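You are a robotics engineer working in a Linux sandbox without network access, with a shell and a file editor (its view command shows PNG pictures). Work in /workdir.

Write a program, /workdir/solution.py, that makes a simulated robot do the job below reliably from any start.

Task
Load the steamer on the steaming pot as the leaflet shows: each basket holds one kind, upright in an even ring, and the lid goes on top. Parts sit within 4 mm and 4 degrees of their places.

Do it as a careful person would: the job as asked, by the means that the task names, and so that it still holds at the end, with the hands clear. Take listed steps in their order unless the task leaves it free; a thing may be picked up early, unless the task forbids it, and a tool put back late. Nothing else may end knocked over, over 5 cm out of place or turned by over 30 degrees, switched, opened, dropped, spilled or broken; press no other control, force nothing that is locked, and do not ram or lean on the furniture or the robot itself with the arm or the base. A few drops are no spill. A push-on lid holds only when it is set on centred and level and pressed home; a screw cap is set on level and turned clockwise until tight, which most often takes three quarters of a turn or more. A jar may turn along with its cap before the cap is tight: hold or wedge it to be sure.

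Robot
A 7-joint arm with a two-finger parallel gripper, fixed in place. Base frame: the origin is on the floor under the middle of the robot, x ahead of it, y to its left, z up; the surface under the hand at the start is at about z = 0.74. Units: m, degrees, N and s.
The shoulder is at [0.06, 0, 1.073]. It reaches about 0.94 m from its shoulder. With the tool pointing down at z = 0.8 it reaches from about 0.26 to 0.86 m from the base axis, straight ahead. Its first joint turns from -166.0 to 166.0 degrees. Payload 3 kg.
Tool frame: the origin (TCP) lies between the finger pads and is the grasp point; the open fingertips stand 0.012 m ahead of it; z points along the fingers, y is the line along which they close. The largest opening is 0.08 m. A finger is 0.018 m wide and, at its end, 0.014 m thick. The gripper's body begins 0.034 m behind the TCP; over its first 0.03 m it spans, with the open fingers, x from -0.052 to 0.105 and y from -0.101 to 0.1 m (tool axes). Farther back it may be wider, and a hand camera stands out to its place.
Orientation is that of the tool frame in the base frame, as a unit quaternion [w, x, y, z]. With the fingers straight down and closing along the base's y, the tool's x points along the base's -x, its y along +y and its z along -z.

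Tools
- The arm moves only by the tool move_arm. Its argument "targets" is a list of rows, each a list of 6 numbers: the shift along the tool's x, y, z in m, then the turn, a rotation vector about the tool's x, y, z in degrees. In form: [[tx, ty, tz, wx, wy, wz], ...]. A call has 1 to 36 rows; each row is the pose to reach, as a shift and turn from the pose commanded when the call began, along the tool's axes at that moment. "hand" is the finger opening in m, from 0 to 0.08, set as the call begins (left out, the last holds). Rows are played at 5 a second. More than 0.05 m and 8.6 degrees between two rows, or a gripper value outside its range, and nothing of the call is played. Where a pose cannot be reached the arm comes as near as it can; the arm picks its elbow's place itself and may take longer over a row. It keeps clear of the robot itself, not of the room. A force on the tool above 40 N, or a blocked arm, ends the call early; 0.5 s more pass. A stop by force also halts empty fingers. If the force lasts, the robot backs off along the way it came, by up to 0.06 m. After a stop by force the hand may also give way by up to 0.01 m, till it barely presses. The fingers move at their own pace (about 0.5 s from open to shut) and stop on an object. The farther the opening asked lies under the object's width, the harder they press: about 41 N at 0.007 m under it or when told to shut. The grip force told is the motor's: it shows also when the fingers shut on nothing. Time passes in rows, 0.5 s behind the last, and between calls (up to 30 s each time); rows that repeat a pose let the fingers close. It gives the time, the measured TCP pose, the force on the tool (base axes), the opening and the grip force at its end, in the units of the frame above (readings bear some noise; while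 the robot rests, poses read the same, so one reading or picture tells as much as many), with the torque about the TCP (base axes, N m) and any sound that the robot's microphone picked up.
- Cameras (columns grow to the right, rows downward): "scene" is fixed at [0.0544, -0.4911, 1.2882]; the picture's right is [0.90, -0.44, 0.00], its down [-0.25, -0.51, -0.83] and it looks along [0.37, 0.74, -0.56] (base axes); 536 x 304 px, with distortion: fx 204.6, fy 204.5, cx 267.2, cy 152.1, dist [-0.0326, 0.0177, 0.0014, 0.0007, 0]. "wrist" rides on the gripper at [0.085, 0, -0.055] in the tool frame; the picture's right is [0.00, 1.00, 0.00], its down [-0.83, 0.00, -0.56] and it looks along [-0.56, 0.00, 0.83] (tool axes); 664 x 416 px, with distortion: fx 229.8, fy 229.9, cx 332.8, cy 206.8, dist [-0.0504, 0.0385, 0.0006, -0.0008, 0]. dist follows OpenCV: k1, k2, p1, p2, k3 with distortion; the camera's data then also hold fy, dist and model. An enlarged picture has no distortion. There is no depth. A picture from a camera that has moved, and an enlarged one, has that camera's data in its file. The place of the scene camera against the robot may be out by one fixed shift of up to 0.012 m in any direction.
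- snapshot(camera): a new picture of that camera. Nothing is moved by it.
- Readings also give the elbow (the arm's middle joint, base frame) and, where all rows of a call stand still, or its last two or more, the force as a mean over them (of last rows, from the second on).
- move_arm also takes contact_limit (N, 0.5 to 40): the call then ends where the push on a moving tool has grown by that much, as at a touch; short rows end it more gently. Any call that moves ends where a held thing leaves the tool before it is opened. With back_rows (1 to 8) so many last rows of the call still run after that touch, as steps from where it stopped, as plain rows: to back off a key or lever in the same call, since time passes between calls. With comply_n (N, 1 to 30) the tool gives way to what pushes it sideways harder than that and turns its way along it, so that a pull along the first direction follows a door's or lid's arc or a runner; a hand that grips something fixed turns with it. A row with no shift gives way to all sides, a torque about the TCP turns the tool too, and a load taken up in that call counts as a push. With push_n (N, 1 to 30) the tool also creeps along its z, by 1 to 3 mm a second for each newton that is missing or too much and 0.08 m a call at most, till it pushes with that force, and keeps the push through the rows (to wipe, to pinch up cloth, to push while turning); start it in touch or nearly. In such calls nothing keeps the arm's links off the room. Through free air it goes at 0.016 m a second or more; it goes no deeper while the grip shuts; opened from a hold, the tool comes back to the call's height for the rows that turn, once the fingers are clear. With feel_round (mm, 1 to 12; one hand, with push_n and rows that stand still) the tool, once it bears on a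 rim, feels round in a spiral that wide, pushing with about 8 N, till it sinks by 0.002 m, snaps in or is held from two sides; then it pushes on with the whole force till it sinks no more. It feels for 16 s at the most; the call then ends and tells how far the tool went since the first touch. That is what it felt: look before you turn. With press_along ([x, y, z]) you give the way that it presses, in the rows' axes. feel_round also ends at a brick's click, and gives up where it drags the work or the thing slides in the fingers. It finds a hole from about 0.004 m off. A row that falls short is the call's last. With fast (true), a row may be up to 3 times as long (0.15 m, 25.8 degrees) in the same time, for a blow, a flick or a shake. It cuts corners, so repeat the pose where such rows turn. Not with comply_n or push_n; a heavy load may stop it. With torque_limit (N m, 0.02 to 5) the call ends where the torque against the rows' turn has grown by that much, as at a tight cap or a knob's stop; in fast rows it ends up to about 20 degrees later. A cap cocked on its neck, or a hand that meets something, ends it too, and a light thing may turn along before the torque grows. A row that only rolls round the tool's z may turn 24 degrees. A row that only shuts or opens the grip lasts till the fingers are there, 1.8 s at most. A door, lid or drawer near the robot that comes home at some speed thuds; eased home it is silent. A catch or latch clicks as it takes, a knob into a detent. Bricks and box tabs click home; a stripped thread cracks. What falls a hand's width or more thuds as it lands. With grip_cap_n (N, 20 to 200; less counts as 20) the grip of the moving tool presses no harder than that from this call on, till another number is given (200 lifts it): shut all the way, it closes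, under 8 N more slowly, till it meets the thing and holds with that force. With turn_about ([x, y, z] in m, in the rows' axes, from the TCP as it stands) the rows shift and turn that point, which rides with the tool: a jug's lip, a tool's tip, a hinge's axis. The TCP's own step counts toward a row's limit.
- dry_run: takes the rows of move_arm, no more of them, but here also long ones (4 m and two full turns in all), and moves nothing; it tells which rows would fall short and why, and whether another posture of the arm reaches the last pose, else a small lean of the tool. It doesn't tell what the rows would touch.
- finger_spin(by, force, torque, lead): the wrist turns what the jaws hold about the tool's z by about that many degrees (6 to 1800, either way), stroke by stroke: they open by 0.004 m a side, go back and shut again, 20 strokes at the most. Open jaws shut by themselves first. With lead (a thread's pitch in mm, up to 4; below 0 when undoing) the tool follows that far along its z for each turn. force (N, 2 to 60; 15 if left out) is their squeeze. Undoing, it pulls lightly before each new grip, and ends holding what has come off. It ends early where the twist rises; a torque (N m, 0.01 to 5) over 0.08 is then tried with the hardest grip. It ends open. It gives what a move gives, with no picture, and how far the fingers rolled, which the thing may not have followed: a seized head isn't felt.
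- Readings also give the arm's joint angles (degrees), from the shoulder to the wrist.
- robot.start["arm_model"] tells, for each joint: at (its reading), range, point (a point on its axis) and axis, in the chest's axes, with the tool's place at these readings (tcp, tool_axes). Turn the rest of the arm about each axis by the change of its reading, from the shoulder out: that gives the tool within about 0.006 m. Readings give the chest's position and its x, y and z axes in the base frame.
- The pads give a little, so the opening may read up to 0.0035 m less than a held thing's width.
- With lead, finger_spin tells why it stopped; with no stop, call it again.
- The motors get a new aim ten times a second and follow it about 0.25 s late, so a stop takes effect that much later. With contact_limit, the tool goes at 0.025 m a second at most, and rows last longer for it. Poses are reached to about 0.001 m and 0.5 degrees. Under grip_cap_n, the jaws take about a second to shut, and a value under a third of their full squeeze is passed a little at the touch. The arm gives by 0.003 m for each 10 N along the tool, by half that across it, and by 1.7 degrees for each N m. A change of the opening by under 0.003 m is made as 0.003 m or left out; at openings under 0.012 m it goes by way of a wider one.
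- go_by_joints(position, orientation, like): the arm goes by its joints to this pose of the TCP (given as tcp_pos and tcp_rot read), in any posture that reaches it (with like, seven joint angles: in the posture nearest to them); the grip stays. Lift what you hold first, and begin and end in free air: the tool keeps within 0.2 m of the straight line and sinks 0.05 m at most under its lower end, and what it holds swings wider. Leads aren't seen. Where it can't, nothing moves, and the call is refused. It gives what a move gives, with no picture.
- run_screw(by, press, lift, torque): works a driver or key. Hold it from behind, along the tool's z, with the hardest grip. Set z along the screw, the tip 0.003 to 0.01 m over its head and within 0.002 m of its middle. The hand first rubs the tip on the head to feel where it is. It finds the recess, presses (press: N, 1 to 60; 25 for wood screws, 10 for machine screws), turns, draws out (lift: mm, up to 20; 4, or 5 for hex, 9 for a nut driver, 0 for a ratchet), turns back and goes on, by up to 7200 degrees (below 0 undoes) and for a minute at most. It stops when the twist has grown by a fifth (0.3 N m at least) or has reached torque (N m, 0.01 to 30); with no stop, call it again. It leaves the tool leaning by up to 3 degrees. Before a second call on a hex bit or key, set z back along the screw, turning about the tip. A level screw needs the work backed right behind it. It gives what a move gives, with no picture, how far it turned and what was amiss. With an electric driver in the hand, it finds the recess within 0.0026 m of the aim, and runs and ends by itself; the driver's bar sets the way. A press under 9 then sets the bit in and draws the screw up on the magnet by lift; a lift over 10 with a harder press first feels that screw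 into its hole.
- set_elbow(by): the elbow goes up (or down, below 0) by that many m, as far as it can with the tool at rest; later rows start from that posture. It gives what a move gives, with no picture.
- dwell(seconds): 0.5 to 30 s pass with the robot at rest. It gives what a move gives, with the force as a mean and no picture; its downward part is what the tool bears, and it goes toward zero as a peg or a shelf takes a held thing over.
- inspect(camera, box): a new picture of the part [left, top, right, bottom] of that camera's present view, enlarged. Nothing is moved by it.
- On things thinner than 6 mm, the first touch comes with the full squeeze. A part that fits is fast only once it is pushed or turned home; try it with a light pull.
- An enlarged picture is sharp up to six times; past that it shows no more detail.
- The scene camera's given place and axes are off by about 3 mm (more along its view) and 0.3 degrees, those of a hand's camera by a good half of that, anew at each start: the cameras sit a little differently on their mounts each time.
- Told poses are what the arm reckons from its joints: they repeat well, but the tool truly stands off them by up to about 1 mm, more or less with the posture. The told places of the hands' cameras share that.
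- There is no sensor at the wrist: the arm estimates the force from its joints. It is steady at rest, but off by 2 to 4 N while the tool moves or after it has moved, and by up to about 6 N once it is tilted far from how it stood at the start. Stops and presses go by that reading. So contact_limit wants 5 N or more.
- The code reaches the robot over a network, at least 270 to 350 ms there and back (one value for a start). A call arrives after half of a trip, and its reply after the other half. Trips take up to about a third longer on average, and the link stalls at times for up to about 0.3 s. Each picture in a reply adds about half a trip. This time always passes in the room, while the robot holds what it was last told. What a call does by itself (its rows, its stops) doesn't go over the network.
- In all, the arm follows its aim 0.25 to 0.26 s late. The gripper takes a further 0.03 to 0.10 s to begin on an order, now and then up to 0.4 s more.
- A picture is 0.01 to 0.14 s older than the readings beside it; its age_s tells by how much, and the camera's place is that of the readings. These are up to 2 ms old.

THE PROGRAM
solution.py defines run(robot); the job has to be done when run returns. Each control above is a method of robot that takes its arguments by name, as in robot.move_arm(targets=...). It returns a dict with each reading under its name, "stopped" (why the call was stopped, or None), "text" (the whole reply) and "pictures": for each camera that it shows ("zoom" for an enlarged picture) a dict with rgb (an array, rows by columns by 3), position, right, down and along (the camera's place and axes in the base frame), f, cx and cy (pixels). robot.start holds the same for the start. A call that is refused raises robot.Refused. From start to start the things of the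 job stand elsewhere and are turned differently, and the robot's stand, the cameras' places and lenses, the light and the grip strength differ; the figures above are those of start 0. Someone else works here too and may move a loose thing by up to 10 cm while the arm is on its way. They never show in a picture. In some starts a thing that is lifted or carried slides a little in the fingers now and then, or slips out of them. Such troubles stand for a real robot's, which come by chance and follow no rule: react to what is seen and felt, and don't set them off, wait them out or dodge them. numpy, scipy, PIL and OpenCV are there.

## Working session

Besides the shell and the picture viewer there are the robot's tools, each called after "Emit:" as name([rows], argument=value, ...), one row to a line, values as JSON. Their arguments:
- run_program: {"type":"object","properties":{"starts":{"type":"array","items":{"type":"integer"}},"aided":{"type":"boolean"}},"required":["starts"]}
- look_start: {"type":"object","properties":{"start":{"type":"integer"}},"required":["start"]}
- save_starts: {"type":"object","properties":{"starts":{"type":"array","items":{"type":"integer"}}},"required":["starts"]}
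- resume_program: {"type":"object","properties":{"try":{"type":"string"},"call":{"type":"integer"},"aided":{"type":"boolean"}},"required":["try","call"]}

Start 0 reads:
time: 0.0
tcp_pos: [0.4374, -0.2237, 1.0723]
tcp_rot: [-0.001, 0.0, 1.0, 0.001]
force: [0.0, 0.0, 0.0]
wrist_torque: [0.0, 0.0, 0.0]
finger_gap: 0.0799
grip_force: 0.0
joint angles: [2.6, -21.9, -31.0, 138.2, -12.6, 61.5, -20.5]
elbow: [0.0099, -0.045, 1.3931]
chest position: [-0.0001, -0.0, 1.0731]
chest axes: [[1.0, 0.0, 0.0], [0.0, 1.0, 0.0], [0.0, 0.0, 1.0]]
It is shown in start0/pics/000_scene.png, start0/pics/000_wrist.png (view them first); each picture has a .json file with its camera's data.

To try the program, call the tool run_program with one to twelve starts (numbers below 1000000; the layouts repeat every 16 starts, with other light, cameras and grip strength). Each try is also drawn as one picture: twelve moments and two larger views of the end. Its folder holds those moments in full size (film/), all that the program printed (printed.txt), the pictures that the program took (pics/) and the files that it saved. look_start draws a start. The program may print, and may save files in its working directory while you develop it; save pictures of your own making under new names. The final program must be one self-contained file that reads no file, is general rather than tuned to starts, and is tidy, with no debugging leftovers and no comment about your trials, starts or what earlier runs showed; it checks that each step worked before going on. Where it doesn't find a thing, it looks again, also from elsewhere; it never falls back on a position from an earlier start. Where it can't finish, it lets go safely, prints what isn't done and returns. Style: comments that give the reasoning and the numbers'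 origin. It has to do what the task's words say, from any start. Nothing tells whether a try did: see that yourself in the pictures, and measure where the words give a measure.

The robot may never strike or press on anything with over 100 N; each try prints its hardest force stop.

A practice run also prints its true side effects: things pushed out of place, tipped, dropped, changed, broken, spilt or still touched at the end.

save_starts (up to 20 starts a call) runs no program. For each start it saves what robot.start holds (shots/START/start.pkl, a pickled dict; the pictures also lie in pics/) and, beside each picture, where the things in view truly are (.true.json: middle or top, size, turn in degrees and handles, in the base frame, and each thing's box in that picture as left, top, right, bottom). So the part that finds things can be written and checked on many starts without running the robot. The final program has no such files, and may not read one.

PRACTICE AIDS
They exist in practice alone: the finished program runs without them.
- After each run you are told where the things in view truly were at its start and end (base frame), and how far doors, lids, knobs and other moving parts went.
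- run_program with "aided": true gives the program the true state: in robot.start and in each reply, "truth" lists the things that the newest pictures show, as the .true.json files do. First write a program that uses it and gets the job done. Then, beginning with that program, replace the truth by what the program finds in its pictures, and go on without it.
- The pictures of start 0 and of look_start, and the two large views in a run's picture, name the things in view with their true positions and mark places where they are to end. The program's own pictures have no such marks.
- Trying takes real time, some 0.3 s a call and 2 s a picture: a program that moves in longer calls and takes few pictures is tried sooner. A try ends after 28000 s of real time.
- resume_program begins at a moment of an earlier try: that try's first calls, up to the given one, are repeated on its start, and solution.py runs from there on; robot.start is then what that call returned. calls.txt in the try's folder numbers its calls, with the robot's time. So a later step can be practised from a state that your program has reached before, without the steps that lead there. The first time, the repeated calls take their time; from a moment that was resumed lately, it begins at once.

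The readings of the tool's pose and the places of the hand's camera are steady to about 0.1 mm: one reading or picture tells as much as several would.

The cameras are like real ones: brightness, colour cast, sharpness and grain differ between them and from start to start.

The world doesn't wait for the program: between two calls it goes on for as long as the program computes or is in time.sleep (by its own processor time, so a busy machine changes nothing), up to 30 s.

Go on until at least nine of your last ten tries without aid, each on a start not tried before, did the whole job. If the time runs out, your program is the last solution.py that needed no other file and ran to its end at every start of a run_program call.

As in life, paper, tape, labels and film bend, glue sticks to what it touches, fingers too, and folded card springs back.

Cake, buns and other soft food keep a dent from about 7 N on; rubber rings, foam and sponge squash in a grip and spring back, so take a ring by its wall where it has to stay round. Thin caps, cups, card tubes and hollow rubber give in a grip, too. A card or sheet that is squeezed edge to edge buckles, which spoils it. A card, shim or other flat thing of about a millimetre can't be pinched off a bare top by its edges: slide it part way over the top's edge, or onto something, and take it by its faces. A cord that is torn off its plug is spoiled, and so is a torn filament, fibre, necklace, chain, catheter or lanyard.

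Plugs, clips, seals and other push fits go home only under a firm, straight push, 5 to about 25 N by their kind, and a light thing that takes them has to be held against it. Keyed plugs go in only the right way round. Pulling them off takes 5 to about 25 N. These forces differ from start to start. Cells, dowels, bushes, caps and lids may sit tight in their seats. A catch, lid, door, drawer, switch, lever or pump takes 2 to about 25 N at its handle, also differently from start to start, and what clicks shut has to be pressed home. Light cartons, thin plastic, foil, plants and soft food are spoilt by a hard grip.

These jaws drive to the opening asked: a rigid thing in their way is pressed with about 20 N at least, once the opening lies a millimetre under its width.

```bash
cd /workdir; ls -laR . | head -50; cat start0/pics/*.json; nproc; free -g; python3 -c "import cv2, scipy, numpy, sys; print(cv2.__version__, scipy.__version__, numpy.__version__, sys.version)"
```

```text
.:
total 16
drwxr-xr-x  4 agent agent 4096 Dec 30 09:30 .
drwxr-xr-x 22 root  root  4096 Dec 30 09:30 ..
drwxr-xr-x  2 agent agent 4096 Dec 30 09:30 pics
drwxr-xr-x  3 agent agent 4096 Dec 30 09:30 start0

./pics:
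total 8
drwxr-xr-x 2 agent agent 4096 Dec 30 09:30 .
drwxr-xr-x 4 agent agent 4096 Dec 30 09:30 ..

./start0:
total 12
drwxr-xr-x 3 agent agent 4096 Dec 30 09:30 .
drwxr-xr-x 4 agent agent 4096 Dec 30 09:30 ..
drwxr-xr-x 2 agent agent 4096 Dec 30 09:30 pics

./start0/pics:
total 700
drwxr-xr-x 2 agent agent   4096 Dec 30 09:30 .
drwxr-xr-x 3 agent agent   4096 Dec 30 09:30 ..
-rw-r--r-- 1 agent agent    277 Jan  1  1970 000_scene.json
-rw-r--r-- 1 agent agent 255264 Jan  1  1970 000_scene.png
-rw-r--r-- 1 agent agent    271 Jan  1  1970 000_wrist.json
-rw-r--r-- 1 agent agent 439294 Jan  1  1970 000_wrist.png
{"position": [0.0544, -0.4911, 1.2882], "right": [0.8967, -0.4426, 0.0], "down": [-0.2495, -0.5056, -0.8259], "along": [0.3656, 0.7406, -0.5638], "f": 204.6, "cx": 267.2, "cy": 152.1, "fy": 204.5, "dist": [-0.0326, 0.0177, 0.0014, 0.0007, 0], "model": "radial", "age_s": 0.019}{"position": [0.3529, -0.2236, 1.127], "right": [-0.0002, 1.0, 0.0003], "down": [0.8282, 0.0, 0.5603], "along": [0.5603, 0.0003, -0.8282], "f": 229.8, "cx": 332.8, "cy": 206.8, "fy": 229.9, "dist": [-0.0504, 0.0385, 0.0006, -0.0008, 0], "model": "radial", "age_s": 0.041}2
               total        used        free      shared  buff/cache   available
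Mem:               3           0           3           0           0           3
Swap:              0           0           0
4.12.0 1.16.1 2.3.5 3.13.15 (main, Aug  5 2026, 12:25:43) [GCC 15.3.0]
```

View /workdir/start0/pics/000_scene.png

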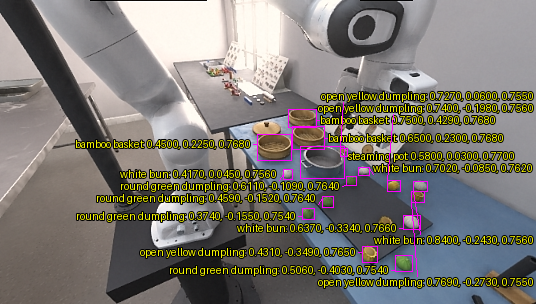

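View /workdir/start0/pics/000_wrist.png

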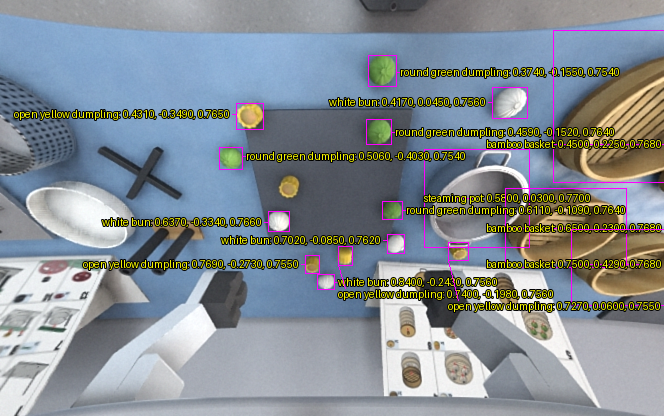

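Emit:
save_starts(starts=[0,1,2,3,4,5,6,7,8,9,10,11,12,13,14,15])

```text
shots/0: start.pkl, pics/000_scene.true.json, pics/000_wrist.true.json
shots/1: start.pkl, pics/000_scene.true.json, pics/000_wrist.true.json
shots/2: start.pkl, pics/000_scene.true.json, pics/000_wrist.true.json
shots/3: start.pkl, pics/000_scene.true.json, pics/000_wrist.true.json
shots/4: start.pkl, pics/000_scene.true.json, pics/000_wrist.true.json
shots/5: start.pkl, pics/000_scene.true.json, pics/000_wrist.true.json
shots/6: start.pkl, pics/000_scene.true.json, pics/000_wrist.true.json
shots/7: start.pkl, pics/000_scene.true.json, pics/000_wrist.true.json
shots/8: start.pkl, pics/000_scene.true.json, pics/000_wrist.true.json
shots/9: start.pkl, pics/000_scene.true.json, pics/000_wrist.true.json
shots/10: start.pkl, pics/000_scene.true.json, pics/000_wrist.true.json
shots/11: start.pkl, pics/000_scene.true.json, pics/000_wrist.true.json
shots/12: start.pkl, pics/000_scene.true.json, pics/000_wrist.true.json
shots/13: start.pkl, pics/000_scene.true.json, pics/000_wrist.true.json
shots/14: start.pkl, pics/000_scene.true.json, pics/000_wrist.true.json
shots/15: start.pkl, pics/000_scene.true.json, pics/000_wrist.true.json
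```

Emit:
look_start(start=1)

```text
time: 0.0
tcp_pos: [0.3817, 0.0989, 1.0699]
tcp_rot: [0.001, 0.0, 1.0, 0.001]
force: [0.0, 0.0, 0.0]
wrist_torque: [0.0, 0.0, 0.0]
finger_gap: 0.0799
grip_force: 0.0
joint angles: [30.3, -39.5, -12.2, 154.6, -8.5, 64.5, 24.5]
elbow: [-0.0508, -0.085, 1.3681]
chest position: [-0.0001, 0.0001, 1.073]
chest axes: [[1.0, -0.0002, 0.0], [0.0002, 1.0, 0.0], [0.0, 0.0, 1.0]]
pictures: runs/002_start1/pics/000_scene.png, runs/002_start1/pics/000_wrist.png
```

```bash
cd /workdir; ls -R shots/0 runs; cat shots/0/pics/000_scene.true.json; echo; cat shots/0/pics/000_wrist.true.json; echo; python3 -c "
import pickle
d=pickle.load(open('shots/0/start.pkl','rb'))
for k,v in d.items():
    if k=='pictures':
        for c,p in v.items():
            print(c,{a:(b if a!='rgb' else b.shape) for a,b in p.items()})
    else: print(k,v)
"
```

```text
runs:
002_start1

runs/002_start1:
pics

runs/002_start1/pics:
000_scene.json
000_scene.png
000_wrist.json
000_wrist.png

shots/0:
pics
start.pkl

shots/0/pics:
000_scene.json
000_scene.png
000_scene.true.json
000_wrist.json
000_wrist.png
000_wrist.true.json
{"time_s": 0.0, "things": [{"name": "steaming pot", "centre": [0.58, 0.03, 0.77], "size": [0.164, 0.212, 0.06], "yaw": -90.0, "tilt": 0, "foot_top_z": [0.74, 0.8], "box": [300, 146, 344, 178]}, {"name": "bamboo basket", "centre": [0.65, 0.23, 0.768], "size": [0.158, 0.158, 0.056], "yaw": -93.0, "tilt": 0, "foot_top_z": [0.74, 0.796], "box": [292, 126, 324, 149]}, {"name": "white bun", "centre": [0.702, -0.085, 0.762], "size": [0.042, 0.042, 0.032], "yaw": -111.0, "tilt": 39, "foot_top_z": [0.733, 0.79], "box": [358, 167, 369, 175]}, {"name": "white bun", "centre": [0.84, -0.243, 0.756], "size": [0.042, 0.042, 0.032], "yaw": -92.0, "tilt": 0, "foot_top_z":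 [0.74, 0.772], "box": [413, 181, 427, 191]}, {"name": "white bun", "centre": [0.637, -0.334, 0.766], "size": [0.042, 0.042, 0.032], "yaw": -18.0, "tilt": 0, "foot_top_z": [0.75, 0.782], "box": [403, 215, 420, 229]}, {"name": "white bun", "centre": [0.417, 0.045, 0.756], "size": [0.042, 0.042, 0.032], "yaw": 104.0, "tilt": 0, "foot_top_z": [0.74, 0.772], "box": [283, 169, 292, 179]}, {"name": "bamboo basket", "centre": [0.75, 0.429, 0.768], "size": [0.158, 0.158, 0.056], "yaw": -103.0, "tilt": 0, "foot_top_z": [0.74, 0.796], "box": [288, 109, 316, 127]}, {"name": "round green dumpling", "centre": [0.611, -0.109, 0.764], "size": [0.038, 0.038, 0.029], "yaw": 98.0, "tilt": 0, "foot_top_z": [0.75, 0.779], "box": [346, 176, 356, 185]}, {"name": "round green dumpling", "centre": [0.459, -0.152, 0.764], "size": [0.038, 0.038, 0.029], "yaw": -125.0, "tilt": 0, "foot_top_z": [0.75, 0.779], "box": [322, 196, 333, 207]}, {"name": "round green dumpling", "centre": [0.506, -0.403, 0.754], "size": [0.038, 0.038, 0.029], "yaw": 149.0, "tilt": 0, "foot_top_z": [0.74, 0.769], "box": [395, 255, 412, 271]}, {"name": "round green dumpling", "centre": [0.374, -0.155, 0.754], "size": [0.038, 0.038, 0.029], "yaw": 163.0, "tilt": 0, "foot_top_z": [0.74, 0.769], "box": [302, 208, 314, 219]}, {"name": "bamboo basket", "centre": [0.45, 0.225, 0.768], "size": [0.158, 0.158, 0.056], "yaw": -10.0, "tilt": 0, "foot_top_z": [0.74, 0.796], "box": [257, 134, 291, 160]}, {"name": "open yellow dumpling", "centre": [0.431, -0.349, 0.765], "size": [0.031, 0.031, 0.031], "yaw": 13.0, "tilt": 0, "foot_top_z": [0.75, 0.781], "box": [362, 246, 377, 262]}, {"name": "open yellow dumpling", "centre": [0.74, -0.198, 0.756], "size": [0.031, 0.031, 0.031], "yaw": 91.0, "tilt": 90, "foot_top_z": [0.734, 0.777], "box":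 [387, 180, 400, 191]}, {"name": "open yellow dumpling", "centre": [0.727, 0.06, 0.755], "size": [0.031, 0.031, 0.031], "yaw": 168.0, "tilt": 0, "foot_top_z": [0.74, 0.771], "box": [340, 148, 347, 156]}, {"name": "open yellow dumpling", "centre": [0.769, -0.273, 0.755], "size": [0.031, 0.031, 0.031], "yaw": -147.0, "tilt": 0, "foot_top_z": [0.74, 0.771], "box": [411, 191, 424, 202]}]}
{"time_s": 0.0, "things": [{"name": "steaming pot", "centre": [0.58, 0.03, 0.77], "size": [0.164, 0.212, 0.06], "yaw": -90.0, "tilt": 0, "foot_top_z": [0.74, 0.8], "box": [424, 149, 529, 247]}, {"name": "bamboo basket", "centre": [0.65, 0.23, 0.768], "size": [0.158, 0.158, 0.056], "yaw": -93.0, "tilt": 0, "foot_top_z": [0.74, 0.796], "box": [505, 188, 626, 267]}, {"name": "white bun", "centre": [0.702, -0.085, 0.762], "size": [0.042, 0.042, 0.032], "yaw": -111.0, "tilt": 39, "foot_top_z": [0.733, 0.79], "box": [387, 234, 404, 253]}, {"name": "white bun", "centre": [0.84, -0.243, 0.756], "size": [0.042, 0.042, 0.032], "yaw": -92.0, "tilt": 0, "foot_top_z": [0.74, 0.772], "box": [317, 274, 334, 289]}, {"name": "white bun", "centre": [0.637, -0.334, 0.766], "size": [0.042, 0.042, 0.032], "yaw": -18.0, "tilt": 0, "foot_top_z": [0.75, 0.782], "box": [268, 211, 289, 231]}, {"name": "white bun", "centre": [0.417, 0.045, 0.756], "size": [0.042, 0.042, 0.032], "yaw": 104.0, "tilt": 0, "foot_top_z": [0.74, 0.772], "box": [492, 87, 527, 118]}, {"name": "bamboo basket", "centre": [0.75, 0.429, 0.768], "size": [0.158, 0.158, 0.056], "yaw": -103.0, "tilt": 0, "foot_top_z": [0.74, 0.796], "box": [571, 229, 721, 305]}, {"name": "round green dumpling", "centre": [0.611, -0.109, 0.764], "size": [0.038, 0.038, 0.029], "yaw": 98.0, "tilt": 0, "foot_top_z": [0.75, 0.779], "box": [382, 201, 402, 219]}, {"name":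 "round green dumpling", "centre": [0.459, -0.152, 0.764], "size": [0.038, 0.038, 0.029], "yaw": -125.0, "tilt": 0, "foot_top_z": [0.75, 0.779], "box": [366, 119, 391, 144]}, {"name": "round green dumpling", "centre": [0.506, -0.403, 0.754], "size": [0.038, 0.038, 0.029], "yaw": 149.0, "tilt": 0, "foot_top_z": [0.74, 0.769], "box": [219, 147, 242, 169]}, {"name": "round green dumpling", "centre": [0.374, -0.155, 0.754], "size": [0.038, 0.038, 0.029], "yaw": 163.0, "tilt": 0, "foot_top_z": [0.74, 0.769], "box": [368, 55, 396, 86]}, {"name": "bamboo basket", "centre": [0.45, 0.225, 0.768], "size": [0.158, 0.158, 0.056], "yaw": -10.0, "tilt": 0, "foot_top_z": [0.74, 0.796], "box": [553, 30, 821, 182]}, {"name": "open yellow dumpling", "centre": [0.431, -0.349, 0.765], "size": [0.031, 0.031, 0.031], "yaw": 13.0, "tilt": 0, "foot_top_z": [0.75, 0.781], "box": [236, 103, 263, 129]}, {"name": "open yellow dumpling", "centre": [0.74, -0.198, 0.756], "size": [0.031, 0.031, 0.031], "yaw": 91.0, "tilt": 90, "foot_top_z": [0.734, 0.777], "box": [338, 246, 352, 265]}, {"name": "open yellow dumpling", "centre": [0.727, 0.06, 0.755], "size": [0.031, 0.031, 0.031], "yaw": 168.0, "tilt": 0, "foot_top_z": [0.74, 0.771], "box": [448, 242, 468, 260]}, {"name": "open yellow dumpling", "centre": [0.769, -0.273, 0.755], "size": [0.031, 0.031, 0.031], "yaw": -147.0, "tilt": 0, "foot_top_z": [0.74, 0.771], "box": [305, 255, 319, 273]}]}
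stopped None
text time: 0.0
tcp_pos: [0.4374, -0.2237, 1.0723]
tcp_rot: [-0.001, 0.0, 1.0, 0.001]
force: [0.0, 0.0, 0.0]
wrist_torque: [0.0, 0.0, 0.0]
finger_gap: 0.0799
grip_force: 0.0
joint angles: [2.6, -21.9, -31.0, 138.2, -12.6, 61.5, -20.5]
elbow: [0.0099, -0.045, 1.3931]
chest position: [-0.0001, -0.0, 1.0731]
chest axes: [[1.0, 0.0, 0.0], [0.0, 1.0, 0.0], [0.0, 0.0, 1.0]]
time 0.0
tcp_pos [0.4374, -0.2237, 1.0723]
tcp_rot [-0.001, 0.0, 1.0, 0.001]
force [0.0, 0.0, 0.0]
wrist_torque [0.0, 0.0, 0.0]
finger_gap 0.0799
grip_force 0.0
joint angles [2.6, -21.9, -31.0, 138.2, -12.6, 61.5, -20.5]
elbow [0.0099, -0.045, 1.3931]
chest position [-0.0001, -0.0, 1.0731]
chest axes [[1.0, 0.0, 0.0], [0.0, 1.0, 0.0], [0.0, 0.0, 1.0]]
scene {'position': array([ 0.0544, -0.4911,  1.2882]), 'right': array([ 0.8967, -0.4426,  0.    ]), 'down': array([-0.2495, -0.5056, -0.8259]), 'along': array([ 0.3656,  0.7406, -0.5638]), 'f': 204.6, 'cx': 267.2, 'cy': 152.1, 'fy': 204.5, 'dist': array([-0.0326,  0.0177,  0.0014,  0.0007,  0.    ]), 'model': 'radial', 'age_s': 0.019, 'rgb': (304, 536, 3)}
wrist {'position': array([ 0.3529, -0.2236,  1.127 ]), 'right': array([-2.e-04,  1.e+00,  3.e-04]), 'down': array([0.8282, 0.    , 0.5603]), 'along': array([ 5.603e-01,  3.000e-04, -8.282e-01]), 'f': 229.8, 'cx': 332.8, 'cy': 206.8, 'fy': 229.9, 'dist': array([-0.0504,  0.0385,  0.0006, -0.0008,  0.    ]), 'model': 'radial', 'age_s': 0.041, 'rgb': (416, 664, 3)}
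arm_model {'at': [2.57, -21.87, -31.04, 138.16, -12.56, 61.53, -20.52], 'range': [[-164.0, 164.0], [-99.0, 99.0], [-164.0, 164.0], [6.0, 174.0], [-164.0, 164.0], [-33.0, 179.0], [-209.0, 119.0]], 'point': [[0.06, 0.0, 0.0], [0.06, 0.0, 0.0], [-0.0576, -0.0053, 0.2933], [0.0098, -0.0448, 0.3196], [0.3554, -0.1933, 0.2065], [0.3554, -0.1933, 0.2065], [0.4377, -0.224, 0.0994]], 'axis': [[0.0, 0.0, 1.0], [-0.0448, 0.999, 0.0], [-0.3722, -0.0167, 0.928], [0.4397, 0.8774, 0.1921], [0.8225, -0.3075, -0.4785], [0.3507, 0.9365, 0.0012], [-0.0014, 0.0018, -1.0]], 'slides': [False, False, False, False, False, False, False], 'tcp': [0.4376, -0.2238, -0.0006], 'tool_axes': [[-1.0, 0.0003, 0.0014], [0.0003, 1.0, 0.0018], [-0.0014, 0.0018, -1.0]]}
```

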